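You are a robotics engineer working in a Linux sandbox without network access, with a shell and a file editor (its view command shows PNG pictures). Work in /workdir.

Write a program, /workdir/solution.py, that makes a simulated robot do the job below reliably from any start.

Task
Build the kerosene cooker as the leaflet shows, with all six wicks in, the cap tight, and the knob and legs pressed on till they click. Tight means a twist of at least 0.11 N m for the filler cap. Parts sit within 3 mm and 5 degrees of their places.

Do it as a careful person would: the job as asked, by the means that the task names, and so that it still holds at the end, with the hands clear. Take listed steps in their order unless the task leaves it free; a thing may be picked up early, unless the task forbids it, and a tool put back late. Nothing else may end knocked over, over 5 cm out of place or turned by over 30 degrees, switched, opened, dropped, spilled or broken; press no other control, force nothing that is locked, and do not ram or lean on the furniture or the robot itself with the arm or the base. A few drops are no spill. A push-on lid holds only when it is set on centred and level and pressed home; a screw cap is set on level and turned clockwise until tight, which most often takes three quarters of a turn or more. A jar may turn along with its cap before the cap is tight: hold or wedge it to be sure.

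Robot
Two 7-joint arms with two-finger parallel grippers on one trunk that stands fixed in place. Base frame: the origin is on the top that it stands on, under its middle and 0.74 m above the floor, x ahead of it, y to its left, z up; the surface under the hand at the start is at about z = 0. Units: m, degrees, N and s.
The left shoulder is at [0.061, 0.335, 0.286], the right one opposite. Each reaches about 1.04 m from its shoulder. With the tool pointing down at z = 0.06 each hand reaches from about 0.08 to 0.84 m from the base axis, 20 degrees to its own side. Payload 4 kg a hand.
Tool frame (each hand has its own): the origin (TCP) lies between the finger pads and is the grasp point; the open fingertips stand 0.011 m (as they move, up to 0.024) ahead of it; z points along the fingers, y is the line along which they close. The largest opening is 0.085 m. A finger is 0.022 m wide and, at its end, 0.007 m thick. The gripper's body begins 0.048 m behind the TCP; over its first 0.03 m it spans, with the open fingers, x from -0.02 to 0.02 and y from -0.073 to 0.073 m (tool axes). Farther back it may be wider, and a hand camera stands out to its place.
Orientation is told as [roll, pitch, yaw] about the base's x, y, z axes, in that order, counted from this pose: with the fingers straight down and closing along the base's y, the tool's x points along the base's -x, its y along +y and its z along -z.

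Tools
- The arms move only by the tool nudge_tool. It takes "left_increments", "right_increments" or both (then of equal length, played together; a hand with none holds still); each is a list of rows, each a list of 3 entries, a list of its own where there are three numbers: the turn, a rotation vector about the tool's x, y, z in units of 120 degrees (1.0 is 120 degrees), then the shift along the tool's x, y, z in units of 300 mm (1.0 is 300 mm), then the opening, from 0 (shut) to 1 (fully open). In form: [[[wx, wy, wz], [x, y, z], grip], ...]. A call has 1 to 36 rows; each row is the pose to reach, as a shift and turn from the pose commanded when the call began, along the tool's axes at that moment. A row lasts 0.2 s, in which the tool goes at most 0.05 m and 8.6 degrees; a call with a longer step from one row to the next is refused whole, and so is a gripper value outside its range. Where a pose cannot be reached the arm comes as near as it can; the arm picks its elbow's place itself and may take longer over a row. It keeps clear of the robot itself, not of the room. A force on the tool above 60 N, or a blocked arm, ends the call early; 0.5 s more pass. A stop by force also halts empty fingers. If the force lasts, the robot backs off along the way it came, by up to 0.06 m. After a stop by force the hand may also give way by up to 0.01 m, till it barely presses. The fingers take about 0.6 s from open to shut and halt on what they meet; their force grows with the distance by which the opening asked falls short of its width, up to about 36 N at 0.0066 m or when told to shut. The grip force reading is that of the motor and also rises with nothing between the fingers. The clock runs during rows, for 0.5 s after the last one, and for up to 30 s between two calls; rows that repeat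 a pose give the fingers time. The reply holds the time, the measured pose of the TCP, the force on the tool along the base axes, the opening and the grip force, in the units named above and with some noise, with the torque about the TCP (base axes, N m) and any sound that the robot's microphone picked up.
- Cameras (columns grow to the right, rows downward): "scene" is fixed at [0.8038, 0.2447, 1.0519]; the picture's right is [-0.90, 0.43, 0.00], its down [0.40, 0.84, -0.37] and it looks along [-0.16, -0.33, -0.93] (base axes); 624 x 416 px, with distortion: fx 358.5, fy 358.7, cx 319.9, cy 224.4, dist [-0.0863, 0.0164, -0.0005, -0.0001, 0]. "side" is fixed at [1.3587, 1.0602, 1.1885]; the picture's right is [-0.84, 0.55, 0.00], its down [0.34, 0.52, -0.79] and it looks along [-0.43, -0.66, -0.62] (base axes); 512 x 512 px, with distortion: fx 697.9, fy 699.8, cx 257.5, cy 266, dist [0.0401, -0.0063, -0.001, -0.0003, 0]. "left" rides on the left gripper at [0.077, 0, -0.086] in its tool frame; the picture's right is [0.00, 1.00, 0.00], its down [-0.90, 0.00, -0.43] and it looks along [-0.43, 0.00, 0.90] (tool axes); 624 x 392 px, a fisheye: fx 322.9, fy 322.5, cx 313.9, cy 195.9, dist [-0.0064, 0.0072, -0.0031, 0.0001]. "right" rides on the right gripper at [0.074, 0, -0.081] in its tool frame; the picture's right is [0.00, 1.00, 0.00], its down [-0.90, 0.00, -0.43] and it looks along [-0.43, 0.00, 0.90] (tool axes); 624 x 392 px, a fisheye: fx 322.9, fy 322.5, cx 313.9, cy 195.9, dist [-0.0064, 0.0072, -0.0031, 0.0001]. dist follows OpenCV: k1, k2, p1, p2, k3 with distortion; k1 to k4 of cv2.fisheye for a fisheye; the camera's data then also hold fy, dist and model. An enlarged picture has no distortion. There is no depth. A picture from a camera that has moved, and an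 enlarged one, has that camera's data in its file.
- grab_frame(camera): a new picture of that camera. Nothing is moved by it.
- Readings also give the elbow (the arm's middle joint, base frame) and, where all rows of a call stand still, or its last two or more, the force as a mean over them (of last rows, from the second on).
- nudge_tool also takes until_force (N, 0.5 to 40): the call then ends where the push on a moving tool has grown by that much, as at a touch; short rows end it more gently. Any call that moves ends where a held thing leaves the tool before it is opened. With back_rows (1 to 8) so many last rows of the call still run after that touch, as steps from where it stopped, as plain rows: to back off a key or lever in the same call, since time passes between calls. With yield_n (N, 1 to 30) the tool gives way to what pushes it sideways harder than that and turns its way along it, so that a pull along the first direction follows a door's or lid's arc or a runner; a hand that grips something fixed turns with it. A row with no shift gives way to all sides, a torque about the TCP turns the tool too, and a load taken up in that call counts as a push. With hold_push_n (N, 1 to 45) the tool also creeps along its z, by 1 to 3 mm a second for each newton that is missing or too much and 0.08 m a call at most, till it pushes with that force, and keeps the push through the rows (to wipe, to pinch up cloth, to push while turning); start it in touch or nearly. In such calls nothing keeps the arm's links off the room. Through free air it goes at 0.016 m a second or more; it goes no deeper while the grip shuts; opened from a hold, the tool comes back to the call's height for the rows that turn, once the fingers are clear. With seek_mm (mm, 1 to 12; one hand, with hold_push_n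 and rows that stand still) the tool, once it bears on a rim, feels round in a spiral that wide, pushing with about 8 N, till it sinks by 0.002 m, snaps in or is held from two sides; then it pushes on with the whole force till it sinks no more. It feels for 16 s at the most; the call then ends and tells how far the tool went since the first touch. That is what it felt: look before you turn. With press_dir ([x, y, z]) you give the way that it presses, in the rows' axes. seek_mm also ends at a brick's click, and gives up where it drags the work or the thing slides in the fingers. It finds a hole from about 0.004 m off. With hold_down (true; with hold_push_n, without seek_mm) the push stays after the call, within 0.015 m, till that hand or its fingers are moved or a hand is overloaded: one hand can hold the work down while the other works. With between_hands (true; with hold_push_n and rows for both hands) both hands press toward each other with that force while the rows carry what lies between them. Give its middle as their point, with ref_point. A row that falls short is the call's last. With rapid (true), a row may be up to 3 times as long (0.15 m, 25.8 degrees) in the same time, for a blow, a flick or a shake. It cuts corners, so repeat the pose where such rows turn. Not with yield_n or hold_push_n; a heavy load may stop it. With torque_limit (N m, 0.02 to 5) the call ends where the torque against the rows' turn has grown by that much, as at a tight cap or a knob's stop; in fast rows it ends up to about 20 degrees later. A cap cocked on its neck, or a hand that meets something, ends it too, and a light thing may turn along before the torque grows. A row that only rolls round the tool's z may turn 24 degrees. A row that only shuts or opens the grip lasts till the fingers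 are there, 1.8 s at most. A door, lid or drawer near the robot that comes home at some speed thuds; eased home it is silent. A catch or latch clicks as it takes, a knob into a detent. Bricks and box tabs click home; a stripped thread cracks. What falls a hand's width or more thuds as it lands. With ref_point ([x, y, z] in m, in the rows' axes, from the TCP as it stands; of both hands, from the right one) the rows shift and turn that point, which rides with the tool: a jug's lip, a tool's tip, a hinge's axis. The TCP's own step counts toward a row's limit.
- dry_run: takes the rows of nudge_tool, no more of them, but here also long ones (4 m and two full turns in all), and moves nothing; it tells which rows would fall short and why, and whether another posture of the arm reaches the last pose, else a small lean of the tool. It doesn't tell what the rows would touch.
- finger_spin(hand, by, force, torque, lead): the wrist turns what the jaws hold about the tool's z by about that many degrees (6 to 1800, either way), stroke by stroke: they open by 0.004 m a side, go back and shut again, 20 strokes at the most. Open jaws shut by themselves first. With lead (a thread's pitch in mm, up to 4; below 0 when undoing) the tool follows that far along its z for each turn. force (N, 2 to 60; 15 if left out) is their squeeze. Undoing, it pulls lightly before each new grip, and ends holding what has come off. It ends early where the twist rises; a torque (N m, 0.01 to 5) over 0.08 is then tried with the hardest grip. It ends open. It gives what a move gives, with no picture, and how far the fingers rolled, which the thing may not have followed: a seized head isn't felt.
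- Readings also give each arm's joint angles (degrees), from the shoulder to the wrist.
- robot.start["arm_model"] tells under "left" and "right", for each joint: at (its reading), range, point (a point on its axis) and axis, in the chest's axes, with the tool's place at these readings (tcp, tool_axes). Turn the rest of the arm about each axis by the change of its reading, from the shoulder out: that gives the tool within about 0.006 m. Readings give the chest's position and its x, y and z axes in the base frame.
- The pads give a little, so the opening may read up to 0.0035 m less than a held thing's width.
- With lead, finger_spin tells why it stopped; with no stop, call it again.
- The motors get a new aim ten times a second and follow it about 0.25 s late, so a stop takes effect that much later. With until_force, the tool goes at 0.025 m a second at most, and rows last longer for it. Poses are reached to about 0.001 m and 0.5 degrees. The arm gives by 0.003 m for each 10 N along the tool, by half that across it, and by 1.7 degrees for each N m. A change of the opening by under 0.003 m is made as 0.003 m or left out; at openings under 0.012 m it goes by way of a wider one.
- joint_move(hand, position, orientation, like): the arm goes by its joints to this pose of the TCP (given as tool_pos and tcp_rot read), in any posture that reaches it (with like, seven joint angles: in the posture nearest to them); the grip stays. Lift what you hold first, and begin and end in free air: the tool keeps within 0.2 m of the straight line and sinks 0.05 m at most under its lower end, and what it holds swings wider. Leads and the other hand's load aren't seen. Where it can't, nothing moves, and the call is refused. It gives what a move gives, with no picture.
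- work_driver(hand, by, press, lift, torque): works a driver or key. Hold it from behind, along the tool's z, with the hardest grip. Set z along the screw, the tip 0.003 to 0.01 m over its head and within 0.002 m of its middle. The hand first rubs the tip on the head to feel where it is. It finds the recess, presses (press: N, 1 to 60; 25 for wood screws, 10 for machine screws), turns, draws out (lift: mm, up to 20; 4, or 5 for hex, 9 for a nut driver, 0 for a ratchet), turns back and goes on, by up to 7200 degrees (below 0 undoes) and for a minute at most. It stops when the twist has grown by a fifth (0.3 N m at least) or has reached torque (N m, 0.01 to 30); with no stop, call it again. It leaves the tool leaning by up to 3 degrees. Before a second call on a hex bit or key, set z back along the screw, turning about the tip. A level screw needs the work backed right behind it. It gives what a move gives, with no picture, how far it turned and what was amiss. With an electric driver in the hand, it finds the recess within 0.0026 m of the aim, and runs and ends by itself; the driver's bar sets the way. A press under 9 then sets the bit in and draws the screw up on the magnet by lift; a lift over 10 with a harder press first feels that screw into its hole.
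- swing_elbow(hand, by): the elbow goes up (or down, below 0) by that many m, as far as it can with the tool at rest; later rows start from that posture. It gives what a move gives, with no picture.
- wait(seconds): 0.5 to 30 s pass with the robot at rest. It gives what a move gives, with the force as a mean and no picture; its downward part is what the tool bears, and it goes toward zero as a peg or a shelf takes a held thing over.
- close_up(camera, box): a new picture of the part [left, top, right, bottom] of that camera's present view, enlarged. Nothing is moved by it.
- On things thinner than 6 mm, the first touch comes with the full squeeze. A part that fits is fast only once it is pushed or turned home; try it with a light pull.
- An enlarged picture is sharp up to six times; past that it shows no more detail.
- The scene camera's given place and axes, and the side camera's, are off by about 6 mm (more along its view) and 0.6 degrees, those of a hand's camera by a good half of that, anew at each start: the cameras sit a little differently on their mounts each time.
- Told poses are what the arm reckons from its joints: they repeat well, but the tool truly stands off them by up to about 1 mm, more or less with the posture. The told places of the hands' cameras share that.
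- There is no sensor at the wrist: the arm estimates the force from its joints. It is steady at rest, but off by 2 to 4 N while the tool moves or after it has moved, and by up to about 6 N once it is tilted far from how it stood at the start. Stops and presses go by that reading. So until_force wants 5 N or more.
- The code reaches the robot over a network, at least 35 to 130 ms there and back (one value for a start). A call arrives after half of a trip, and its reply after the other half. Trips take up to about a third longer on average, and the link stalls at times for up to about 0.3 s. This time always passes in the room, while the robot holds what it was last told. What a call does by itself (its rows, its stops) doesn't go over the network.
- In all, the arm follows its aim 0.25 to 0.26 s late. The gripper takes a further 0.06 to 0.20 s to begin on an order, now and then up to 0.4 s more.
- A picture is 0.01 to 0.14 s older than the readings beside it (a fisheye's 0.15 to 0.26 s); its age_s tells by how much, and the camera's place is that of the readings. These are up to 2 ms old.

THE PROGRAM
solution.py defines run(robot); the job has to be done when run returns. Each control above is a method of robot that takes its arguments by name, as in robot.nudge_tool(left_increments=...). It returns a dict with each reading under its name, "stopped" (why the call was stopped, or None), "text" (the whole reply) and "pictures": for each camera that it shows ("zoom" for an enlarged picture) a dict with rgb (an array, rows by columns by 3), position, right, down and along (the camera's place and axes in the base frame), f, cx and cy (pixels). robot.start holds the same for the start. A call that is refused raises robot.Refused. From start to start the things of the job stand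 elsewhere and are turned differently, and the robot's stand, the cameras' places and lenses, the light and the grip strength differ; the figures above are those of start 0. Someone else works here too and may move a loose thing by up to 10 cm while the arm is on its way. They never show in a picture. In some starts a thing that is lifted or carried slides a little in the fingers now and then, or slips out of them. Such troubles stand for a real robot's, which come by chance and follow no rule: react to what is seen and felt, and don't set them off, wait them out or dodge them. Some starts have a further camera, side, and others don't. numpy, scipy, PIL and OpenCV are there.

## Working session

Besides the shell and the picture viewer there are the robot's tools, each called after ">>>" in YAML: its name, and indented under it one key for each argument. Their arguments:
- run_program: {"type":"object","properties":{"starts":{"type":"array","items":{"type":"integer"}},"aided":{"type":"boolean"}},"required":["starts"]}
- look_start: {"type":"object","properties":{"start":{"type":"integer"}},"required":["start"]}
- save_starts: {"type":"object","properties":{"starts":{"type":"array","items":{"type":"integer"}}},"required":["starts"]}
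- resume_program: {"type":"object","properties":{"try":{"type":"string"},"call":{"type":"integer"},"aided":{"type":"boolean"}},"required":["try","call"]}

Start 0 reads:
time: 0.0
left_tool_pos: [0.4417, 0.1309, 0.3292]
left_tcp_rot: [0.0, -0.1, 0.1]
left_wrist_force: [0.0, 0.0, 0.0]
left_wrist_torque: [0.0, 0.0, 0.0]
left_gripper_width: 0.0853
left_finger_force: 0.0
left_joint angles: [6.1, 19.3, -30.5, 81.9, 9.8, 81.4, 143.3]
left_elbow: [0.196, 0.322, 0.6841]
right_tool_pos: [0.4738, -0.2661, 0.3078]
right_tcp_rot: [0.1, 0.1, -0.1]
right_wrist_force: [0.0, 0.0, 0.0]
right_wrist_torque: [0.0, 0.0, 0.0]
right_gripper_width: 0.0853
right_finger_force: 0.2
right_joint angles: [-35.8, 32.8, -74.5, 86.4, 31.5, 84.8, 140.7]
right_elbow: [0.2349, -0.4691, 0.643]
chest position: [0.0001, 0.0001, 0.2856]
chest axes: [[1.0, 0.0, 0.0], [0.0, 1.0, 0.0], [0.0, 0.0, 1.0]]
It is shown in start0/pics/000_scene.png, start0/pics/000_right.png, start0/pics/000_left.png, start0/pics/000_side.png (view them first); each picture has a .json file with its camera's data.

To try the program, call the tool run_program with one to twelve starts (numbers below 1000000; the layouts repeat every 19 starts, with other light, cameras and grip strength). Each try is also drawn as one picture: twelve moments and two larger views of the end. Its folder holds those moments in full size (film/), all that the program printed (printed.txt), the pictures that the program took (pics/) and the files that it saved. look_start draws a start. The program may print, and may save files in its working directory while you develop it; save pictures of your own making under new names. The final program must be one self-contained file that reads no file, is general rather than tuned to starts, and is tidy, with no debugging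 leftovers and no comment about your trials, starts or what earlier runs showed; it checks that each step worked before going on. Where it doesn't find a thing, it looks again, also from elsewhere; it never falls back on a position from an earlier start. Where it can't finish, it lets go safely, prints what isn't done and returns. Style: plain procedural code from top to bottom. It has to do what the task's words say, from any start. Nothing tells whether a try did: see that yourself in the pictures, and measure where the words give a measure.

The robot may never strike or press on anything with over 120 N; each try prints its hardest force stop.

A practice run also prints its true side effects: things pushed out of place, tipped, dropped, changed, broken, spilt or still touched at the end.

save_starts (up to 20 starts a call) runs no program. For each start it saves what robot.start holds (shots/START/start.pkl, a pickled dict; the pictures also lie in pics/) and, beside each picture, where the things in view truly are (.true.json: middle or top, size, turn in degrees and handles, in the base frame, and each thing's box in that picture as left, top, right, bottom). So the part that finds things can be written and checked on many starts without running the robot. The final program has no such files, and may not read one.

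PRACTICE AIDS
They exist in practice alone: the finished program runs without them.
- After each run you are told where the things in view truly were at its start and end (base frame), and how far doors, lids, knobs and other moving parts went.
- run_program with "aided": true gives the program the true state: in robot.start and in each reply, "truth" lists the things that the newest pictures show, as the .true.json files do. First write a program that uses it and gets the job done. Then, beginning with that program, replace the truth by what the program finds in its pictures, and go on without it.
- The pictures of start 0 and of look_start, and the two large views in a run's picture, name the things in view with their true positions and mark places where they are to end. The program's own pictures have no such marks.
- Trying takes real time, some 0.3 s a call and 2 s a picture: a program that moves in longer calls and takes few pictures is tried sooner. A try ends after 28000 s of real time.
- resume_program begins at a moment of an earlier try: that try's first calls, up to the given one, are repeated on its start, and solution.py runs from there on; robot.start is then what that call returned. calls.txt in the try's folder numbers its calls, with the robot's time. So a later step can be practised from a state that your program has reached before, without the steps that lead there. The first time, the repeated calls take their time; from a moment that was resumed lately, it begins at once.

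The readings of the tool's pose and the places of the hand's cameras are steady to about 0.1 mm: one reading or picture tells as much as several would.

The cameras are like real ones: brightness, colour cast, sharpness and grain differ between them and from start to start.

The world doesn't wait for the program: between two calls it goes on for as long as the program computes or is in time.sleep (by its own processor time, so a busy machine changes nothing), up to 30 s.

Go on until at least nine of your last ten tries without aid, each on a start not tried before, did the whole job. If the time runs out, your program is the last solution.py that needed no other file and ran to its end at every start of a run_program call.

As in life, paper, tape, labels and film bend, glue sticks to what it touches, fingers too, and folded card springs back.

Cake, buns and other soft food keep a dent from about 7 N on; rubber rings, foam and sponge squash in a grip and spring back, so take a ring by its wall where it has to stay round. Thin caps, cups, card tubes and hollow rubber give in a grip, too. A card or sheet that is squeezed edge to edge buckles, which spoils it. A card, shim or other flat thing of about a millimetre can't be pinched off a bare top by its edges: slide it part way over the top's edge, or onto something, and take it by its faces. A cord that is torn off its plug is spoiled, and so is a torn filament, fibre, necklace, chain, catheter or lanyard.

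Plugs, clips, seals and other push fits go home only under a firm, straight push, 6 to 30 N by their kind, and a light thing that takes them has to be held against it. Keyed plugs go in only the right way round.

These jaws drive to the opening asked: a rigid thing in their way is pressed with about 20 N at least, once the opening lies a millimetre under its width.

```bash
cd /workdir; ls -laR . | head -60; for f in start0/pics/*.json; do echo $f; cat $f; echo; done; nproc; free -g; python3 -V; pip list 2>/dev/null
```

```text
.:
total 16
drwxr-xr-x  4 agent agent 4096 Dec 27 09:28 .
drwxr-xr-x 22 root  root  4096 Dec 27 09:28 ..
drwxr-xr-x  2 agent agent 4096 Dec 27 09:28 pics
drwxr-xr-x  3 agent agent 4096 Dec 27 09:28 start0

./pics:
total 8
drwxr-xr-x 2 agent agent 4096 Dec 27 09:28 .
drwxr-xr-x 4 agent agent 4096 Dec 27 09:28 ..

./start0:
total 12
drwxr-xr-x 3 agent agent 4096 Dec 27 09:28 .
drwxr-xr-x 4 agent agent 4096 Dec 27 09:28 ..
drwxr-xr-x 2 agent agent 4096 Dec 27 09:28 pics

./start0/pics:
total 1532
drwxr-xr-x 2 agent agent   4096 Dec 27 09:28 .
drwxr-xr-x 3 agent agent   4096 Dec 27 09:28 ..
-rw-r--r-- 1 agent agent    272 Jan  1  1970 000_left.json
-rw-r--r-- 1 agent agent 321242 Jan  1  1970 000_left.png
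-rw-r--r-- 1 agent agent    270 Jan  1  1970 000_right.json
-rw-r--r-- 1 agent agent 385119 Jan  1  1970 000_right.png
-rw-r--r-- 1 agent agent    277 Jan  1  1970 000_scene.json
-rw-r--r-- 1 agent agent 376864 Jan  1  1970 000_scene.png
-rw-r--r-- 1 agent agent    275 Jan  1  1970 000_side.json
-rw-r--r-- 1 agent agent 449070 Jan  1  1970 000_side.png
start0/pics/000_left.json
{"position": [0.364, 0.1302, 0.4152], "right": [-0.0025, 1.0, -0.0009], "down": [0.9026, 0.0026, 0.4304], "along": [0.4304, 0.0003, -0.9026], "f": 322.9, "cx": 313.9, "cy": 195.9, "fy": 322.5, "dist": [-0.0064, 0.0072, -0.0031, 0.0001], "model": "fisheye", "age_s": 0.187}
start0/pics/000_right.json
{"position": [0.4004, -0.266, 0.3893], "right": [0.0012, 1.0, 0.0007], "down": [0.9041, -0.0014, 0.4275], "along": [0.4275, 0.0001, -0.904], "f": 322.9, "cx": 313.9, "cy": 195.9, "fy": 322.5, "dist": [-0.0064, 0.0072, -0.0031, 0.0001], "model": "fisheye", "age_s": 0.25}
start0/pics/000_scene.json
{"position": [0.8038, 0.2447, 1.0519], "right": [-0.9044, 0.4267, 0.0], "down": [0.3966, 0.8405, -0.369], "along": [-0.1575, -0.3338, -0.9294], "f": 358.5, "cx": 319.9, "cy": 224.4, "fy": 358.7, "dist": [-0.0863, 0.0164, -0.0005, -0.0001, 0], "model": "radial", "age_s": 0.088}
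start0/pics/000_side.json
{"position": [1.3587, 1.0602, 1.1885], "right": [-0.837, 0.5472, 0.0], "down": [0.3387, 0.518, -0.7854], "along": [-0.4298, -0.6574, -0.6189], "f": 697.9, "cx": 257.5, "cy": 266.0, "fy": 699.8, "dist": [0.0401, -0.0063, -0.001, -0.0003, 0], "model": "radial", "age_s": 0.105}
2
               total        used        free      shared  buff/cache   available
Mem:               3           0           3           0           0           3
Swap:              0           0           0
Python 3.13.15
```

View /workdir/start0/pics/000_scene.png

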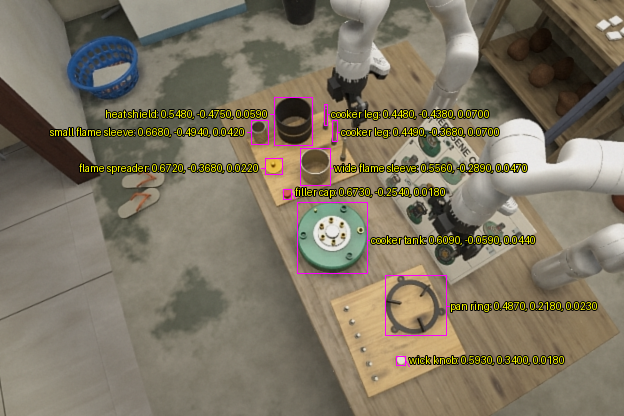

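View /workdir/start0/pics/000_right.png

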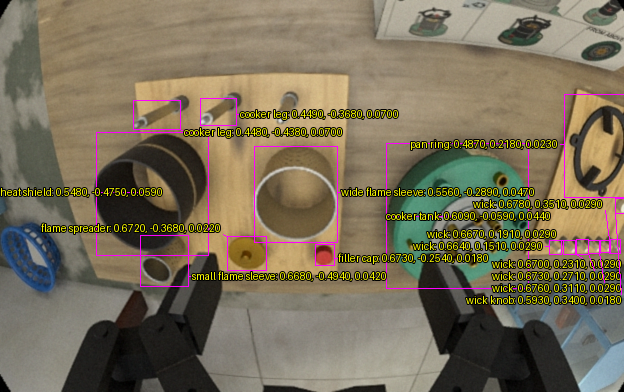

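View /workdir/start0/pics/000_left.png

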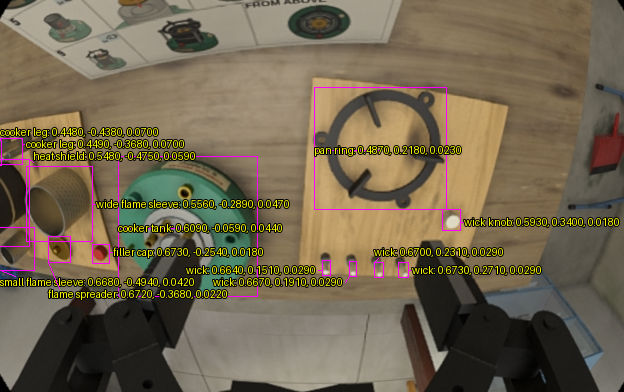

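View /workdir/start0/pics/000_side.png

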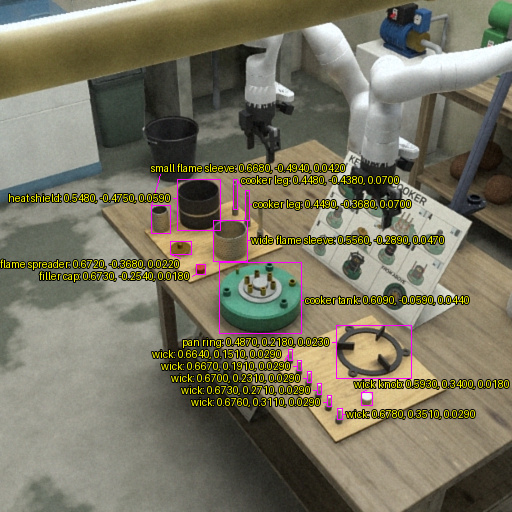

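>>> save_starts:
  starts: [0,1,2,3,4,5,6,7,8,9,10,11,12,13,14,15,16,17,18]

```text
shots/0: start.pkl, pics/000_scene.true.json, pics/000_right.true.json, pics/000_left.true.json, pics/000_side.true.json
shots/1: start.pkl, pics/000_scene.true.json, pics/000_right.true.json, pics/000_left.true.json, pics/000_side.true.json
shots/2: start.pkl, pics/000_scene.true.json, pics/000_right.true.json, pics/000_left.true.json, pics/000_side.true.json
shots/3: start.pkl, pics/000_scene.true.json, pics/000_right.true.json, pics/000_left.true.json, pics/000_side.true.json
shots/4: start.pkl, pics/000_scene.true.json, pics/000_right.true.json, pics/000_left.true.json, pics/000_side.true.json
shots/5: start.pkl, pics/000_scene.true.json, pics/000_right.true.json, pics/000_left.true.json, pics/000_side.true.json
shots/6: start.pkl, pics/000_scene.true.json, pics/000_right.true.json, pics/000_left.true.json, pics/000_side.true.json
shots/7: start.pkl, pics/000_scene.true.json, pics/000_right.true.json, pics/000_left.true.json, pics/000_side.true.json
shots/8: start.pkl, pics/000_scene.true.json, pics/000_right.true.json, pics/000_left.true.json, pics/000_side.true.json
shots/9: start.pkl, pics/000_scene.true.json, pics/000_right.true.json, pics/000_left.true.json, pics/000_side.true.json
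shots/10: start.pkl, pics/000_scene.true.json, pics/000_right.true.json, pics/000_left.true.json, pics/000_side.true.json
shots/11: start.pkl, pics/000_scene.true.json, pics/000_right.true.json, pics/000_left.true.json, pics/000_side.true.json
shots/12: start.pkl, pics/000_scene.true.json, pics/000_right.true.json, pics/000_left.true.json, pics/000_side.true.json
shots/13: start.pkl, pics/000_scene.true.json, pics/000_right.true.json, pics/000_left.true.json, pics/000_side.true.json
shots/14: start.pkl, pics/000_scene.true.json, pics/000_right.true.json, pics/000_left.true.json, pics/000_side.true.json
shots/15: start.pkl, pics/000_scene.true.json, pics/000_right.true.json, pics/000_left.true.json, pics/000_side.true.json
shots/16: start.pkl, pics/000_scene.true.json, pics/000_right.true.json, pics/000_left.true.json, pics/000_side.true.json
shots/17: start.pkl, pics/000_scene.true.json, pics/000_right.true.json, pics/000_left.true.json, pics/000_side.true.json
shots/18: start.pkl, pics/000_scene.true.json, pics/000_right.true.json, pics/000_left.true.json, pics/000_side.true.json
```

```bash
cd /workdir; python3 -c "
import numpy, scipy, cv2, PIL
print(numpy.__version__, scipy.__version__, cv2.__version__, PIL.__version__)
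"; python3 -c "import matplotlib" ; python3 -c "import numba"; python3 -c "import sklearn"; python3 -c "import torch"; which gcc g++ cc
```

```text
2.3.5 1.16.1 4.12.0 12.3.0Traceback (most recent call last):
  File "<string>", line 1, in <module>
    import matplotlib
ModuleNotFoundError: No module named 'matplotlib'
Traceback (most recent call last):
  File "<string>", line 1, in <module>
    import numba
ModuleNotFoundError: No module named 'numba'
Traceback (most recent call last):
  File "<string>", line 1, in <module>
    import sklearn
ModuleNotFoundError: No module named 'sklearn'
Traceback (most recent call last):
  File "<string>", line 1, in <module>
    import torch
ModuleNotFoundError: No module named 'torch'
which: no gcc in (/usr/local/sbin:/usr/local/bin:/usr/sbin:/usr/bin:/sbin:/bin)
which: no g++ in (/usr/local/sbin:/usr/local/bin:/usr/sbin:/usr/bin:/sbin:/bin)
which: no cc in (/usr/local/sbin:/usr/local/bin:/usr/sbin:/usr/bin:/sbin:/bin)
```

```bash
cd /workdir; ls -R shots/0; cat shots/0/pics/000_side.true.json; echo; python3 -c "
import pickle
d=pickle.load(open('shots/0/start.pkl','rb'))
for k,v in d.items():
    if k=='pictures':
        for c,p in v.items(): print(c,{kk:(vv.shape if hasattr(vv,'shape') else vv) for kk,vv in p.items()})
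    else: print(k,':',v)
"
```

```text
shots/0:
pics
start.pkl

shots/0/pics:
000_left.json
000_left.png
000_left.true.json
000_right.json
000_right.png
000_right.true.json
000_scene.json
000_scene.png
000_scene.true.json
000_side.json
000_side.png
000_side.true.json
{"time_s": 0.0, "things": [{"name": "cooker tank", "centre": [0.609, -0.059, 0.044], "size": [0.21, 0.21, 0.087], "yaw": -110.0, "tilt": 0, "foot_top_z": [0.0, 0.087], "box": [219, 262, 301, 333]}, {"name": "wick", "centre": [0.664, 0.151, 0.029], "size": [0.008, 0.008, 0.04], "yaw": 86.0, "tilt": 0, "foot_top_z": [0.009, 0.049], "box": [288, 349, 292, 360]}, {"name": "wick", "centre": [0.667, 0.191, 0.029], "size": [0.008, 0.008, 0.04], "yaw": 86.0, "tilt": 0, "foot_top_z": [0.009, 0.049], "box": [297, 360, 301, 370]}, {"name": "wick", "centre": [0.67, 0.231, 0.029], "size": [0.008, 0.008, 0.04], "yaw": 86.0, "tilt": 0, "foot_top_z": [0.009, 0.049], "box": [307, 371, 311, 382]}, {"name": "wick", "centre": [0.673, 0.271, 0.029], "size": [0.008, 0.008, 0.04], "yaw": 86.0, "tilt": 0, "foot_top_z": [0.009, 0.049], "box": [317, 383, 321, 394]}, {"name": "wick", "centre": [0.676, 0.311, 0.029], "size": [0.008, 0.008, 0.04], "yaw": 86.0, "tilt": 0, "foot_top_z": [0.009, 0.049], "box": [327, 395, 331, 406]}, {"name": "wick", "centre": [0.678, 0.351, 0.029], "size": [0.008, 0.008, 0.04], "yaw": 86.0, "tilt": 0, "foot_top_z": [0.009, 0.049], "box": [337, 408, 342, 419]}, {"name": "small flame sleeve", "centre": [0.668, -0.494, 0.042], "size": [0.049, 0.049, 0.065], "yaw": 123.0, "tilt": 0, "foot_top_z": [0.009, 0.074], "box": [151, 205, 170, 233]}, {"name": "wide flame sleeve", "centre": [0.556, -0.289, 0.047], "size": [0.093, 0.093, 0.075], "yaw": 89.0, "tilt": 0, "foot_top_z": [0.009, 0.084], "box": [213, 220, 247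, 261]}, {"name": "heat shield", "centre": [0.548, -0.475, 0.059], "size": [0.12, 0.12, 0.1], "yaw": 78.0, "tilt": 0, "foot_top_z": [0.009, 0.109], "box": [177, 179, 220, 230]}, {"name": "flame spreader", "centre": [0.672, -0.368, 0.022], "size": [0.058, 0.058, 0.026], "yaw": 89.0, "tilt": 0, "foot_top_z": [0.009, 0.035], "box": [170, 241, 191, 254]}, {"name": "pan ring", "centre": [0.487, 0.218, 0.023], "size": [0.169, 0.174, 0.027], "yaw": 174.0, "tilt": 0, "foot_top_z": [0.009, 0.036], "box": [336, 325, 411, 378]}, {"name": "filler cap", "centre": [0.673, -0.254, 0.018], "size": [0.026, 0.026, 0.017], "yaw": -152.0, "tilt": 0, "foot_top_z": [0.009, 0.026], "box": [196, 264, 205, 274]}, {"name": "wick knob", "centre": [0.593, 0.34, 0.018], "size": [0.023, 0.023, 0.018], "yaw": -119.0, "tilt": 0, "foot_top_z": [0.009, 0.027], "box": [361, 392, 372, 405]}, {"name": "cooker leg", "centre": [0.448, -0.438, 0.07], "size": [0.012, 0.012, 0.121], "yaw": 89.0, "tilt": 0, "foot_top_z": [0.009, 0.13], "box": [233, 179, 237, 209]}, {"name": "cooker leg", "centre": [0.449, -0.368, 0.07], "size": [0.012, 0.012, 0.121], "yaw": 89.0, "tilt": 0, "foot_top_z": [0.009, 0.13], "box": [245, 190, 249, 220]}]}
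stopped : None
text : time: 0.0
left_tool_pos: [0.4417, 0.1309, 0.3292]
left_tcp_rot: [0.0, -0.1, 0.1]
left_wrist_force: [0.0, 0.0, 0.0]
left_wrist_torque: [0.0, 0.0, 0.0]
left_gripper_width: 0.0853
left_finger_force: 0.0
left_joint angles: [6.1, 19.3, -30.5, 81.9, 9.8, 81.4, 143.3]
left_elbow: [0.196, 0.322, 0.6841]
right_tool_pos: [0.4738, -0.2661, 0.3078]
right_tcp_rot: [0.1, 0.1, -0.1]
right_wrist_force: [0.0, 0.0, 0.0]
right_wrist_torque: [0.0, 0.0, 0.0]
right_gripper_width: 0.0853
right_finger_force: 0.2
right_joint angles: [-35.8, 32.8, -74.5, 86.4, 31.5, 84.8, 140.7]
right_elbow: [0.2349, -0.4691, 0.643]
chest position: [0.0001, 0.0001, 0.2856]
chest axes: [[1.0, 0.0, 0.0], [0.0, 1.0, 0.0], [0.0, 0.0, 1.0]]
time : 0.0
left_tool_pos : [0.4417, 0.1309, 0.3292]
left_tcp_rot : [0.0, -0.1, 0.1]
left_wrist_force : [0.0, 0.0, 0.0]
left_wrist_torque : [0.0, 0.0, 0.0]
left_gripper_width : 0.0853
left_finger_force : 0.0
left_joint angles : [6.1, 19.3, -30.5, 81.9, 9.8, 81.4, 143.3]
left_elbow : [0.196, 0.322, 0.6841]
right_tool_pos : [0.4738, -0.2661, 0.3078]
right_tcp_rot : [0.1, 0.1, -0.1]
right_wrist_force : [0.0, 0.0, 0.0]
right_wrist_torque : [0.0, 0.0, 0.0]
right_gripper_width : 0.0853
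right_finger_force : 0.2
right_joint angles : [-35.8, 32.8, -74.5, 86.4, 31.5, 84.8, 140.7]
right_elbow : [0.2349, -0.4691, 0.643]
chest position : [0.0001, 0.0001, 0.2856]
chest axes : [[1.0, 0.0, 0.0], [0.0, 1.0, 0.0], [0.0, 0.0, 1.0]]
scene {'position': (3,), 'right': (3,), 'down': (3,), 'along': (3,), 'f': 358.5, 'cx': 319.9, 'cy': 224.4, 'fy': 358.7, 'dist': (5,), 'model': 'radial', 'age_s': 0.088, 'rgb': (416, 624, 3)}
right {'position': (3,), 'right': (3,), 'down': (3,), 'along': (3,), 'f': 322.9, 'cx': 313.9, 'cy': 195.9, 'fy': 322.5, 'dist': (4,), 'model': 'fisheye', 'age_s': 0.25, 'rgb': (392, 624, 3)}
left {'position': (3,), 'right': (3,), 'down': (3,), 'along': (3,), 'f': 322.9, 'cx': 313.9, 'cy': 195.9, 'fy': 322.5, 'dist': (4,), 'model': 'fisheye', 'age_s': 0.187, 'rgb': (392, 624, 3)}
side {'position': (3,), 'right': (3,), 'down': (3,), 'along': (3,), 'f': 697.9, 'cx': 257.5, 'cy': 266.0, 'fy': 699.8, 'dist': (5,), 'model': 'radial', 'age_s': 0.105, 'rgb': (512, 512, 3)}
arm_model : {'left': {'at': [6.08, 19.25, -30.49, 81.86, 9.75, 81.44, 143.3], 'range': [[-175.0, 175.0], [-126.0, 126.0], [-175.0, 175.0], [2.0, 145.0], [-175.0, 175.0], [-117.0, 117.0], [-175.0, 175.0]], 'point': [[0.06, 0.33, -0.1283], [0.0606, 0.3353, 0.0], [0.1302, 0.3343, 0.1986], [0.1956, 0.3218, 0.3983], [0.3575, 0.1938, 0.3686], [0.4415, 0.1312, 0.353], [0.4415, 0.131, 0.1855]], 'axis': [[0.0, 0.0, -1.0], [0.106, 0.9944, 0.0], [0.3279, -0.0349, 0.9441], [0.5676, 0.8061, -0.1673], [0.794, -0.5897, -0.1477], [0.5963, 0.8028, 0.0002], [0.001, -0.0005, -1.0]], 'slides': [False, False, False, False, False, False, False], 'tcp': [0.4417, 0.1309, 0.0435], 'tool_axes': [[-1.0, -0.0016, -0.001], [-0.0016, 1.0, -0.0005], [0.001, -0.0005, -1.0]]}, 'right': {'at': [-35.82, 32.84, -74.54, 86.36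, 31.54, 84.83, 140.72], 'range': [[-175.0, 175.0], [-126.0, 126.0], [-175.0, 175.0], [2.0, 145.0], [-175.0, 175.0], [-117.0, 117.0], [-175.0, 175.0]], 'point': [[0.06, -0.33, -0.1283], [0.0569, -0.3344, 0.0], [0.1456, -0.4063, 0.1768], [0.235, -0.4687, 0.3569], [0.3927, -0.3332, 0.3412], [0.4744, -0.2664, 0.3316], [0.4739, -0.2661, 0.1641]], 'axis': [[0.0, 0.0, 1.0], [0.5852, 0.8109, 0.0], [-0.4398, 0.3174, -0.8401], [-0.5006, 0.69, 0.5227], [-0.772, -0.6291, 0.091], [-0.6315, 0.7753, 0.0021], [0.0021, -0.0011, 1.0]], 'slides': [False, False, False, False, False, False, False], 'tcp': [0.4736, -0.2659, 0.0221], 'tool_axes': [[-1.0, 0.002, 0.0021], [0.002, 1.0, 0.0011], [-0.0021, 0.0011, -1.0]]}}
```

```bash
cd /workdir; python3 -c "
import cv2, numpy as np
ims=[cv2.imread(f'shots/{i}/pics/000_scene.png') for i in range(19)]
print([im.shape for im in ims])
ims=[cv2.resize(im,(624,416)) for im in ims]
for k in range(0,19,9):
    s=ims[k:k+9]
    while len(s)<9: s.append(np.zeros_like(ims[0]))
    cv2.imwrite(f'/tmp/m{k}.png',np.vstack([np.hstack(s[j:j+3]) for j in (0,3,6)]))
"
```

```text
[(416, 624, 3), (416, 624, 3), (416, 624, 3), (416, 624, 3), (416, 624, 3), (416, 624, 3), (416, 624, 3), (416, 624, 3), (416, 624, 3), (416, 624, 3), (416, 624, 3), (416, 624, 3), (416, 624, 3), (416, 624, 3), (416, 624, 3), (416, 624, 3), (416, 624, 3), (416, 624, 3), (416, 624, 3)]
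```

View /tmp/m0.png

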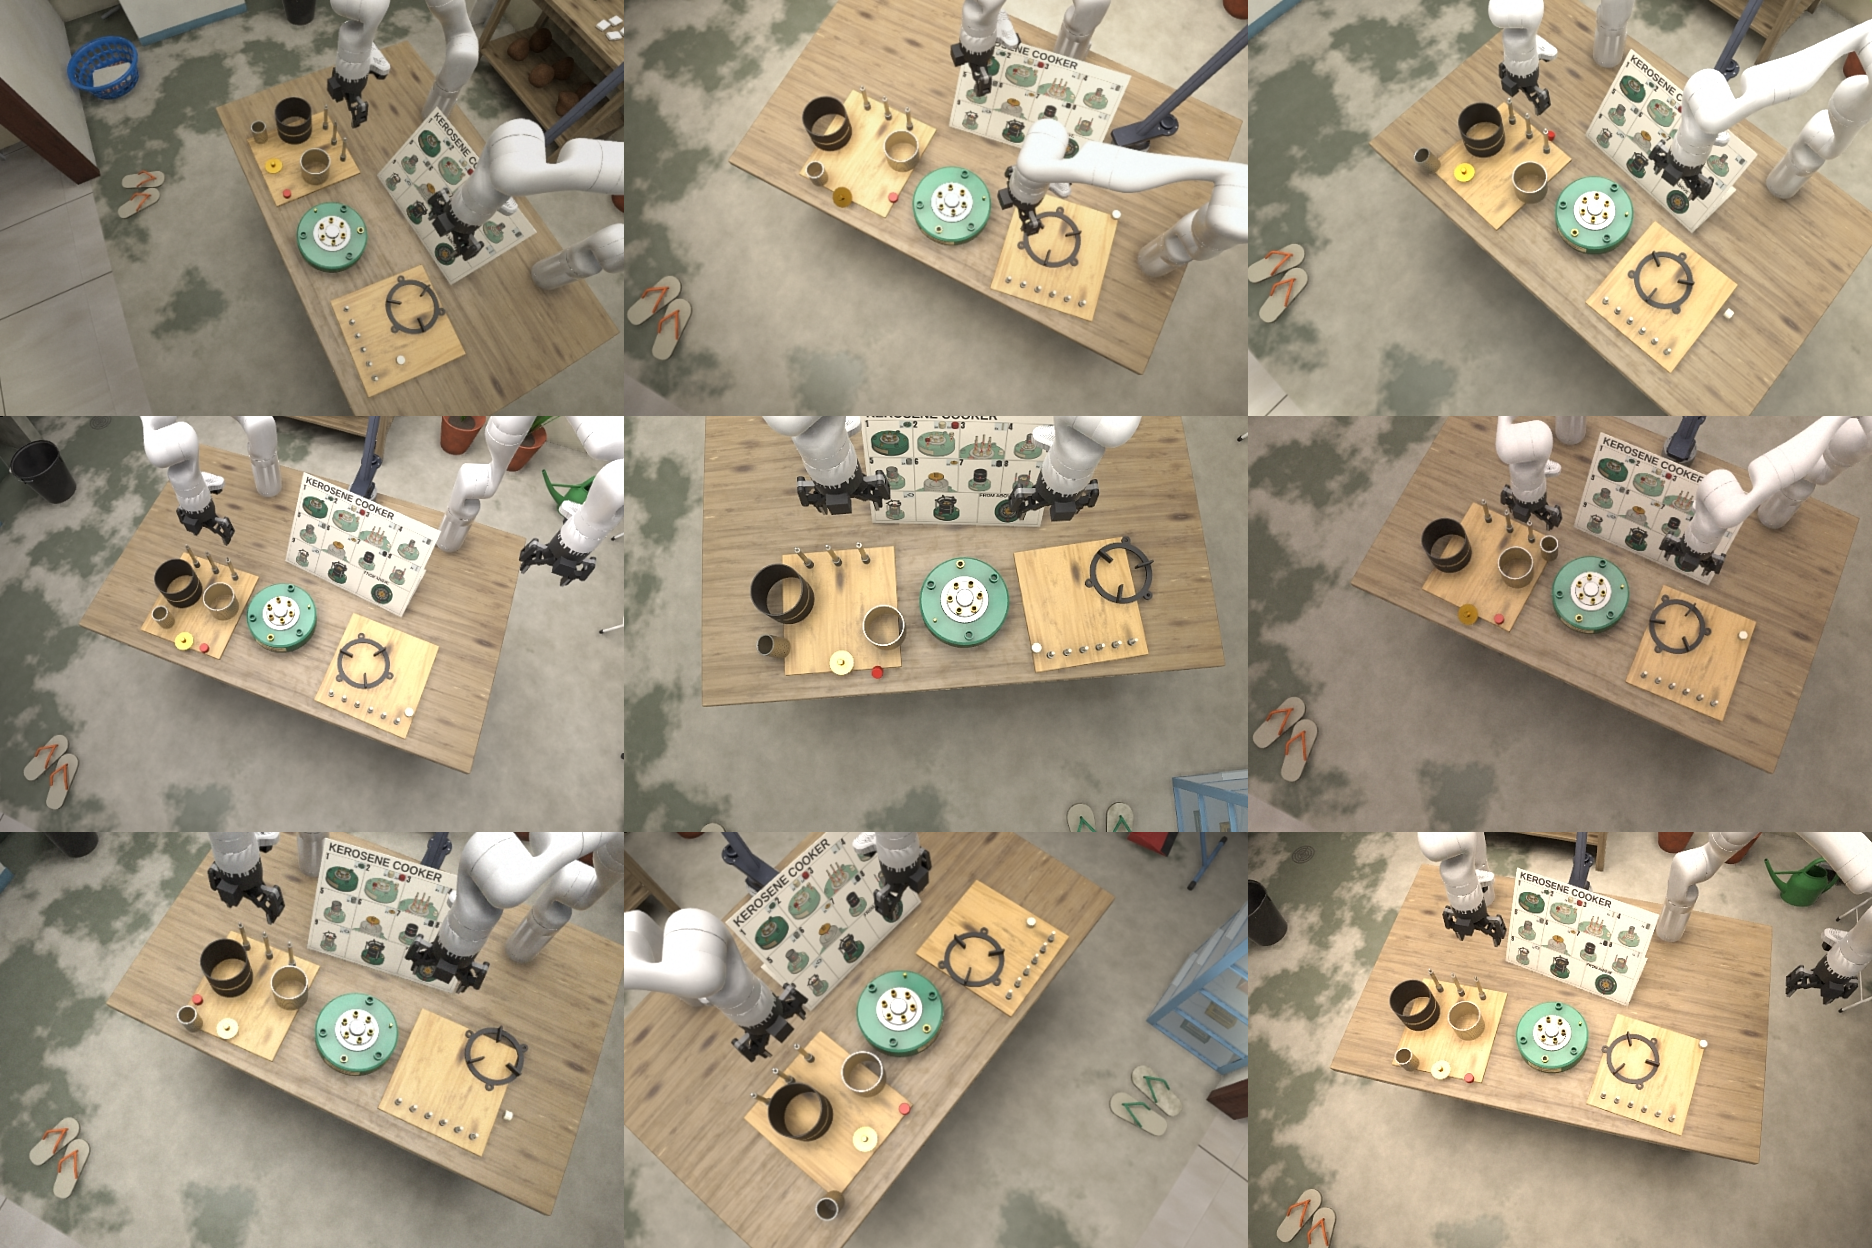

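View /tmp/m9.png

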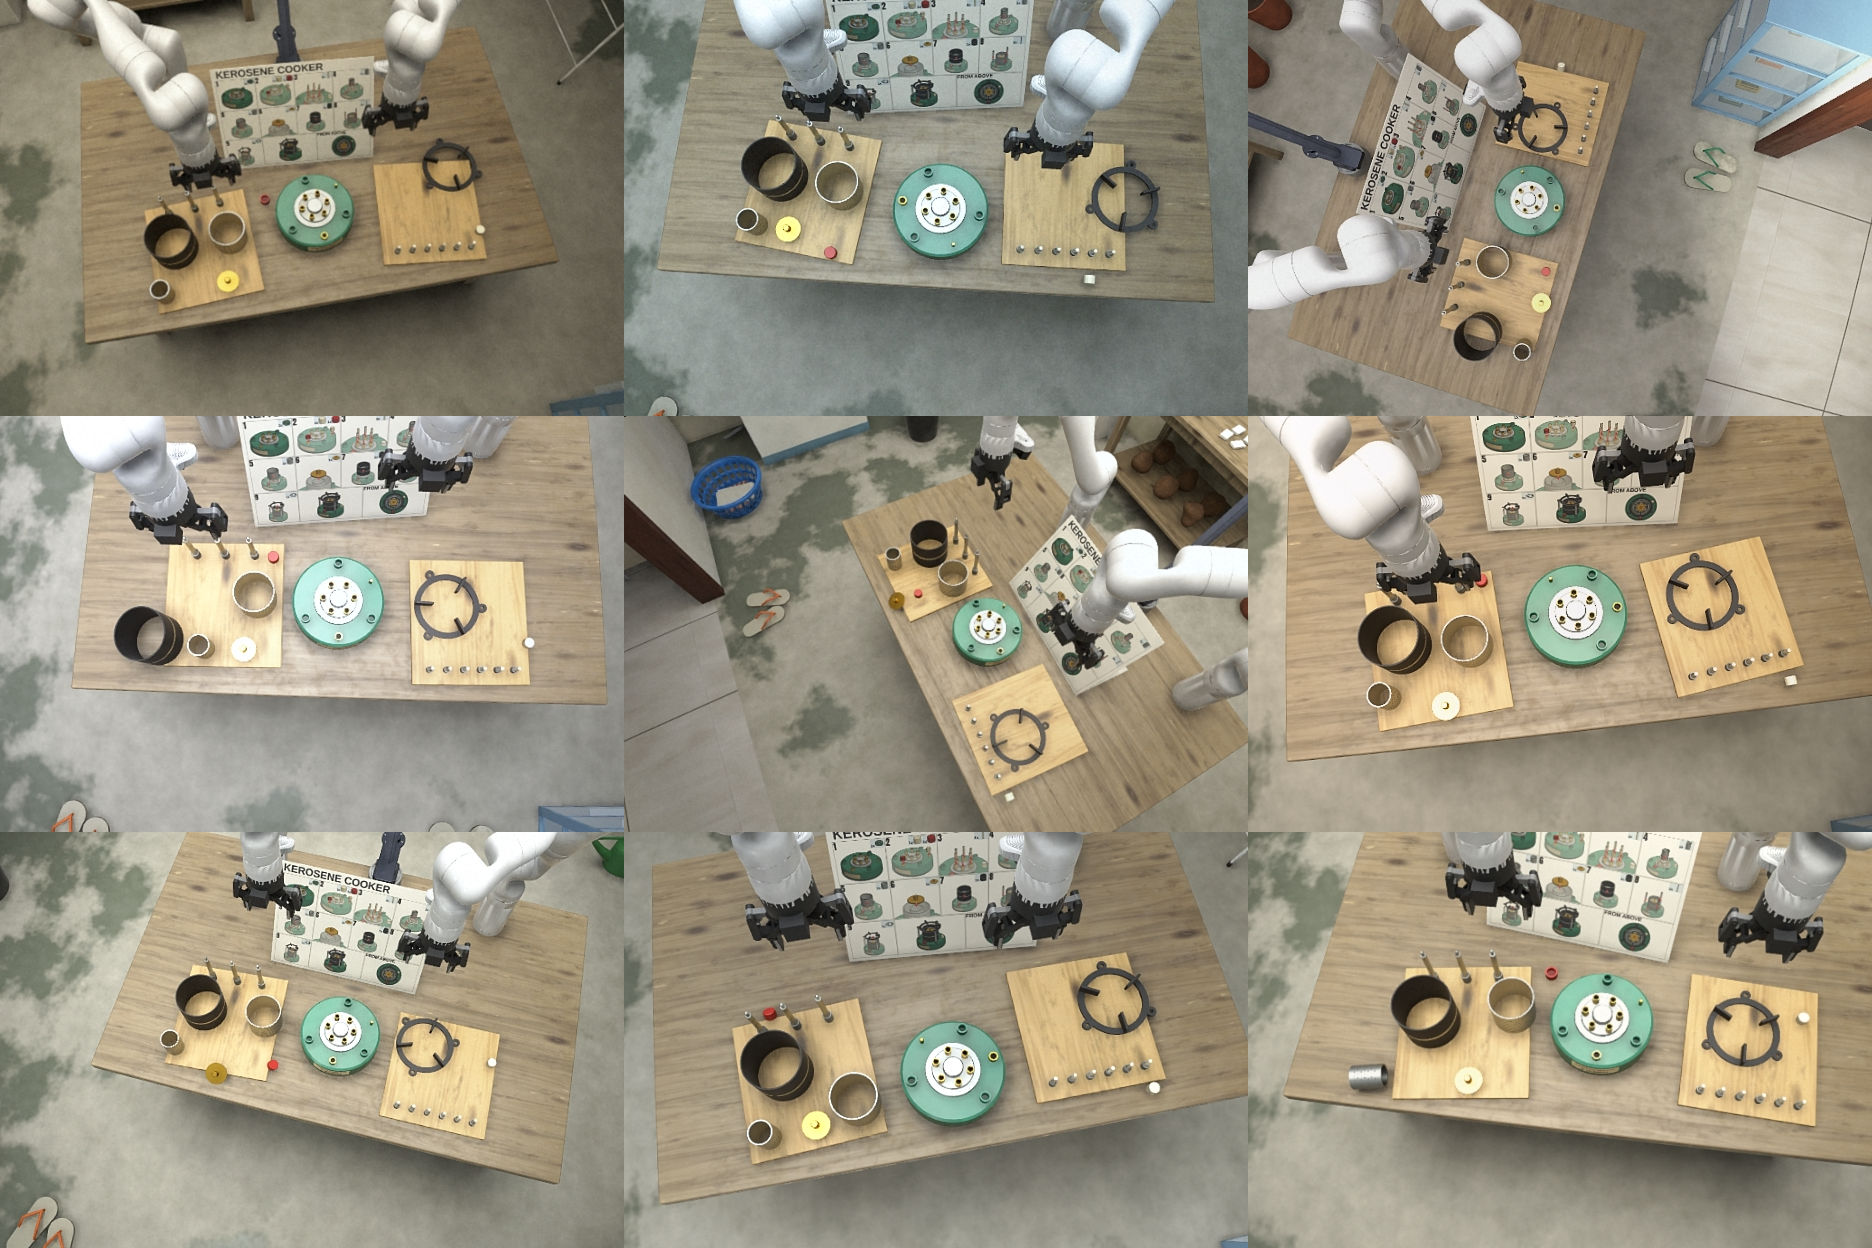

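```bash
cd /workdir; cat > tools_truth.py <<'E'
import json,glob,pickle
def truth(s):
    out=[]
    for f in glob.glob(f'/workdir/shots/{s}/pics/*.true.json'):
        for t in json.load(open(f))['things']:
            if not any(o['name']==t['name'] and o['centre']==t['centre'] for o in out): out.append(t)
    return out
E
python3 -c "
from tools_truth import *
for s in range(19):
    d=pickle.load(open(f'shots/{s}/start.pkl','rb'))
    T=truth(s)
    print(s,list(d['pictures']),d['left_tool_pos'],d['right_tool_pos'],d['chest position'],len(T))
    def g(n): return [(t['centre'][0],t['centre'][1]) for t in T if t['name']==n]
    tk=[t for t in T if t['name']=='cooker tank'][0]
    rg=[t for t in T if t['name']=='pan ring'][0]
    w=sorted(g('wick'),key=lambda p:p[1])
    print('  tank',tk['centre'],tk['yaw'],'ring',rg['centre'],rg['yaw'],'wicks',w[0],w[-1],'knob',g('wick knob'),'cap',g('filler cap'))
    print('  legs',g('cooker leg'),'sm',g('small flame sleeve'),'wd',g('wide flame sleeve'),'hs',g('heat shield'),'fs',g('flame spreader'))
    print('  ',set((t['name'],tuple(t['size'])) for t in T)-set((t['name'],tuple(t['size'])) for t in truth(0)))
"
```

```text
0 ['scene', 'right', 'left', 'side'] [0.4417, 0.1309, 0.3292] [0.4738, -0.2661, 0.3078] [0.0001, 0.0001, 0.2856] 16
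  tank [0.609, -0.059, 0.044] -110.0 ring [0.487, 0.218, 0.023] 174.0 wicks (0.664, 0.151) (0.678, 0.351) knob [(0.593, 0.34)] cap [(0.673, -0.254)]
  legs [(0.448, -0.438), (0.449, -0.368)] sm [(0.668, -0.494)] wd [(0.556, -0.289)] hs [(0.548, -0.475)] fs [(0.672, -0.368)]
   set()
1 ['scene', 'right', 'left', 'side'] [0.4314, 0.1592, 0.2953] [0.4298, -0.1618, 0.3342] [0.0001, 0.0001, 0.2858] 16
  tank [0.54, 0.027, 0.044] 139.0 ring [0.303, 0.185, 0.023] 144.0 wicks (0.458, 0.263) (0.296, 0.38) knob [(0.119, 0.182)] cap [(0.684, -0.047)]
  legs [(0.68, -0.338), (0.631, -0.288)] sm [(0.865, -0.166)] wd [(0.625, -0.158)] hs [(0.8, -0.294)] fs [(0.819, -0.088)]
   set()
2 ['scene', 'right', 'left', 'side'] [0.4358, 0.1478, 0.338] [0.471, -0.2719, 0.2675] [0.0001, 0.0, 0.2858] 16
  tank [0.506, -0.003, 0.044] 93.0 ring [0.507, 0.251, 0.023] 91.0 wicks (0.663, 0.175) (0.658, 0.375) knob [(0.474, 0.435)] cap [(0.399, -0.262)]
  legs [(0.438, -0.377), (0.439, -0.307)] sm [(0.699, -0.454)] wd [(0.557, -0.189)] hs [(0.534, -0.397)] fs [(0.65, -0.359)]
   set()
3 ['scene', 'right', 'left', 'side'] [0.3463, 0.5301, 0.367] [0.4642, -0.2829, 0.2688] [0.0, 0.0002, 0.2859] 16
  tank [0.528, -0.078, 0.044] 92.0 ring [0.565, 0.197, 0.023] 113.0 wicks (0.695, 0.144) (0.705, 0.344) knob [(0.669, 0.368)] cap [(0.7, -0.263)]
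  legs [(0.446, -0.419), (0.446, -0.349)] sm [(0.66, -0.417)] wd [(0.552, -0.268)] hs [(0.546, -0.416)] fs [(0.701, -0.332)]
   set()
4 ['scene', 'right', 'left', 'side'] [0.4368, 0.1437, 0.3379] [0.4123, -0.2034, 0.3695] [0.0, 0.0001, 0.2859] 16
  tank [0.521, -0.001, 0.044] -88.0 ring [0.477, 0.399, 0.023] -46.0 wicks (0.66, 0.193) (0.644, 0.393) knob [(0.642, 0.161)] cap [(0.669, -0.218)]
  legs [(0.392, -0.37), (0.392, -0.3)] sm [(0.593, -0.454)] wd [(0.572, -0.189)] hs [(0.477, -0.422)] fs [(0.641, -0.3)]
   set()
5 ['scene', 'right', 'left', 'side'] [0.4395, 0.1358, 0.2648] [0.486, -0.2434, 0.2608] [-0.0002, 0.0, 0.2858] 16
  tank [0.528, -0.06, 0.044] 92.0 ring [0.503, 0.202, 0.023] 14.0 wicks (0.67, 0.161) (0.664, 0.361) knob [(0.457, 0.368)] cap [(0.692, -0.259)]
  legs [(0.436, -0.42), (0.438, -0.351)] sm [(0.456, -0.217)] wd [(0.547, -0.274)] hs [(0.572, -0.473)] fs [(0.717, -0.344)]
   set()
6 ['scene', 'right', 'left', 'side'] [0.4409, 0.1304, 0.3205] [0.4787, -0.2576, 0.3486] [-0.0001, -0.0, 0.2859] 16
  tank [0.512, 0.012, 0.044] 92.0 ring [0.413, 0.363, 0.023] -79.0 wicks (0.625, 0.18) (0.625, 0.38) knob [(0.537, 0.444)] cap [(0.604, -0.41)]
  legs [(0.404, -0.369), (0.402, -0.299)] sm [(0.666, -0.388)] wd [(0.479, -0.193)] hs [(0.504, -0.364)] fs [(0.64, -0.297)]
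   set()
7 ['scene', 'right', 'left', 'side'] [0.4518, 0.0856, 0.2631] [0.464, -0.2827, 0.289] [-0.0001, -0.0, 0.2857] 16
  tank [0.53, -0.06, 0.044] 90.0 ring [0.588, 0.175, 0.023] -101.0 wicks (0.711, 0.146) (0.703, 0.346) knob [(0.635, 0.35)] cap [(0.686, -0.235)]
  legs [(0.425, -0.423), (0.425, -0.353)] sm [(0.695, -0.504)] wd [(0.567, -0.233)] hs [(0.514, -0.39)] fs [(0.658, -0.346)]
   set()
8 ['scene', 'right', 'left', 'side'] [0.4028, 0.6531, 0.2934] [0.4291, -0.1652, 0.301] [0.0001, 0.0003, 0.2858] 16
  tank [0.537, 0.039, 0.044] 90.0 ring [0.538, 0.289, 0.023] 53.0 wicks (0.676, 0.22) (0.7, 0.418) knob [(0.458, 0.479)] cap [(0.71, -0.166)]
  legs [(0.449, -0.345), (0.448, -0.275)] sm [(0.703, -0.351)] wd [(0.55, -0.217)] hs [(0.54, -0.379)] fs [(0.704, -0.254)]
   set()
9 ['scene', 'right', 'left', 'side'] [0.4199, 0.1868, 0.3159] [0.4885, -0.2382, 0.3183] [-0.0001, -0.0001, 0.2859] 16
  tank [0.476, -0.005, 0.044] 98.0 ring [0.401, 0.392, 0.023] -146.0 wicks (0.619, 0.194) (0.642, 0.393) knob [(0.602, 0.428)] cap [(0.406, -0.133)]
  legs [(0.406, -0.397), (0.402, -0.327)] sm [(0.632, -0.427)] wd [(0.502, -0.241)] hs [(0.506, -0.389)] fs [(0.624, -0.261)]
   set()
10 ['scene', 'right', 'left', 'side'] [0.4927, 0.2309, 0.2641] [0.4343, -0.1513, 0.271] [0.0001, -0.0, 0.2859] 16
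  tank [0.552, 0.049, 0.044] -8.0 ring [0.498, 0.46, 0.023] -161.0 wicks (0.625, 0.23) (0.625, 0.43) knob [(0.684, 0.387)] cap [(0.658, -0.191)]
  legs [(0.386, -0.312), (0.396, -0.243)] sm [(0.603, -0.368)] wd [(0.512, -0.178)] hs [(0.485, -0.324)] fs [(0.61, -0.293)]
   set()
11 ['scene', 'right', 'left', 'side'] [0.5089, 0.1896, 0.2817] [0.432, -0.1589, 0.2872] [0.0, -0.0001, 0.2858] 16
  tank [0.574, 0.034, 0.044] 90.0 ring [0.532, 0.264, 0.023] 104.0 wicks (0.675, 0.228) (0.667, 0.428) knob [(0.539, 0.474)] cap [(0.68, -0.155)]
  legs [(0.447, -0.338), (0.445, -0.268)] sm [(0.682, -0.39)] wd [(0.528, -0.169)] hs [(0.548, -0.385)] fs [(0.694, -0.248)]
   set()
12 ['scene', 'right', 'left', 'side'] [0.3634, 0.0982, 0.3558] [0.4604, -0.2899, 0.3531] [0.0001, -0.0002, 0.2859] 16
  tank [0.502, -0.024, 0.044] 92.0 ring [0.489, 0.231, 0.023] 118.0 wicks (0.649, 0.193) (0.644, 0.393) knob [(0.58, 0.428)] cap [(0.392, -0.18)]
  legs [(0.39, -0.365), (0.389, -0.295)] sm [(0.616, -0.331)] wd [(0.494, -0.213)] hs [(0.599, -0.447)] fs [(0.615, -0.238)]
   set()
13 ['scene', 'right', 'left', 'side'] [0.4528, 0.0807, 0.2973] [0.4151, -0.3508, 0.3343] [0.0001, 0.0001, 0.2856] 16
  tank [0.515, -0.118, 0.044] 176.0 ring [0.576, 0.198, 0.023] 84.0 wicks (0.674, 0.065) (0.688, 0.264) knob [(0.685, 0.324)] cap [(0.646, -0.336)]
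  legs [(0.442, -0.47), (0.442, -0.4)] sm [(0.668, -0.477)] wd [(0.529, -0.32)] hs [(0.542, -0.468)] fs [(0.72, -0.344)]
   set()
14 ['scene', 'right', 'left', 'side'] [0.3659, 0.0876, 0.3425] [0.4857, -0.243, 0.2988] [0.0, -0.0001, 0.2857] 16
  tank [0.487, -0.022, 0.044] -179.0 ring [0.457, 0.254, 0.023] 92.0 wicks (0.637, 0.203) (0.611, 0.402) knob [(0.67, 0.408)] cap [(0.383, -0.213)]
  legs [(0.406, -0.397), (0.401, -0.328)] sm [(0.612, -0.422)] wd [(0.521, -0.245)] hs [(0.505, -0.388)] fs [(0.641, -0.304)]
   set()
15 ['scene', 'right', 'left', 'side'] [0.4335, 0.1532, 0.3421] [0.4075, -0.213, 0.3692] [-0.0001, 0.0, 0.2858] 16
  tank [0.53, -0.01, 0.044] 90.0 ring [0.501, 0.216, 0.023] -101.0 wicks (0.675, 0.178) (0.673, 0.378) knob [(0.5, 0.401)] cap [(0.65, -0.164)]
  legs [(0.443, -0.398), (0.438, -0.328)] sm [(0.665, -0.435)] wd [(0.534, -0.218)] hs [(0.543, -0.389)] fs [(0.713, -0.302)]
   set()
16 ['scene', 'right', 'left', 'side'] [0.4441, 0.118, 0.3266] [0.4048, -0.2185, 0.3629] [0.0, -0.0001, 0.2859] 16
  tank [0.566, -0.022, 0.044] -173.0 ring [0.47, 0.346, 0.023] -148.0 wicks (0.62, 0.178) (0.62, 0.378) knob [(0.67, 0.383)] cap [(0.36, -0.383)]
  legs [(0.402, -0.398), (0.397, -0.328)] sm [(0.626, -0.409)] wd [(0.59, -0.221)] hs [(0.497, -0.364)] fs [(0.62, -0.311)]
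   set()
17 ['scene', 'right', 'left', 'side'] [0.4655, 0.2811, 0.3142] [0.437, -0.1429, 0.318] [0.0001, -0.0001, 0.2858] 16
  tank [0.494, 0.045, 0.044] 88.0 ring [0.461, 0.345, 0.023] 87.0 wicks (0.611, 0.257) (0.621, 0.457) knob [(0.429, 0.47)] cap [(0.381, -0.074)]
  legs [(0.425, -0.325), (0.416, -0.256)] sm [(0.663, -0.413)] wd [(0.484, -0.14)] hs [(0.524, -0.311)] fs [(0.645, -0.209)]
   set()
18 ['scene', 'right', 'left', 'side'] [0.4162, 0.1951, 0.3481] [0.5013, -0.21, 0.2683] [-0.0001, 0.0002, 0.2859] 16
  tank [0.556, 0.046, 0.044] -12.0 ring [0.495, 0.343, 0.023] -88.0 wicks (0.667, 0.244) (0.672, 0.443) knob [(0.639, 0.323)] cap [(0.7, -0.12)]
  legs [(0.43, -0.308), (0.432, -0.238)] sm [(0.668, -0.426)] wd [(0.54, -0.161)] hs [(0.53, -0.309)] fs [(0.675, -0.225)]
   set()
```

```bash
cd /workdir; python3 -c "
from tools_truth import *
for s in range(19):
    T=truth(s)
    print(s,[(t['name'],t['tilt'],t['foot_top_z'],t['yaw'], t['centre']) for t in T if t['tilt']!=0 or (abs(t['foot_top_z'][0]-0.009)>0.0005 and t['name']!='cooker tank')])
print(set(k for s in range(19) for t in truth(s) for k in t))
"
cat > solution.py <<'E'
import numpy as np
from PIL import Image
def run(robot):
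    print(dir(robot))
    for i,box in enumerate([[300,140,480,320],[310,160,400,250],[370,170,460,260],[300,220,400,320]]):
        r=robot.close_up(camera='scene',box=[240,20,440,200] if i==0 else box)
        print(r['text'])
        print({k:(v.shape if k=='rgb' else v) for k,v in r['pictures']['zoom'].items()})
        break
    for box in [[265,45,345,125],[320,55,400,135],[255,90,335,170],[310,100,390,180],[240,30,420,180]]:
        r=robot.close_up(camera='scene',box=box)
E
```

```text
0 []
1 [('flame spreader', 28, [-0.01, 0.05], 8.0, [0.819, -0.088, 0.02])]
2 [('small flame sleeve', 16, [-0.001, 0.076], -45.0, [0.699, -0.454, 0.038]), ('filler cap', 29, [-0.003, 0.03], -132.0, [0.399, -0.262, 0.014]), ('wick knob', 90, [-0.002, 0.025], 0.0, [0.474, 0.435, 0.011])]
3 []
4 [('small flame sleeve', 18, [-0.002, 0.079], -111.0, [0.593, -0.454, 0.039]), ('filler cap', 28, [-0.002, 0.029], 155.0, [0.669, -0.218, 0.014])]
5 [('flame spreader', 22, [-0.004, 0.042], -3.0, [0.717, -0.344, 0.019])]
6 [('wick knob', 90, [-0.002, 0.025], 4.0, [0.537, 0.444, 0.012])]
7 [('small flame sleeve', 13, [-0.002, 0.076], 59.0, [0.695, -0.504, 0.037])]
8 []
9 [('filler cap', 180, [0.0, 0.017], 151.0, [0.406, -0.133, 0.009])]
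10 [('wick knob', 90, [-0.002, 0.025], 88.0, [0.684, 0.387, 0.011])]
11 [('wick knob', 28, [-0.002, 0.028], 162.0, [0.539, 0.474, 0.013])]
12 [('heat shield', 7, [0.0, 0.115], 90.0, [0.599, -0.447, 0.057])]
13 [('flame spreader', 22, [-0.008, 0.046], -130.0, [0.72, -0.344, 0.019]), ('wick knob', 90, [-0.002, 0.025], 175.0, [0.685, 0.324, 0.011])]
14 [('wick knob', 90, [-0.002, 0.025], -87.0, [0.67, 0.408, 0.012])]
15 [('flame spreader', 26, [-0.007, 0.047], 170.0, [0.713, -0.302, 0.02]), ('filler cap', 30, [-0.002, 0.029], 168.0, [0.65, -0.164, 0.014])]
16 [('filler cap', 30, [-0.003, 0.03], -130.0, [0.36, -0.383, 0.014]), ('wick knob', 0, [0.0, 0.018], -14.0, [0.67, 0.383, 0.009])]
17 [('small flame sleeve', 90, [-0.003, 0.053], -169.0, [0.663, -0.413, 0.025]), ('filler cap', 180, [0.0, 0.017], -66.0, [0.381, -0.074, 0.009])]
18 [('small flame sleeve', 90, [-0.009, 0.057], 179.0, [0.668, -0.426, 0.024])]
{'foot_top_z', 'box', 'tilt', 'centre', 'size', 'name', 'yaw'}
```

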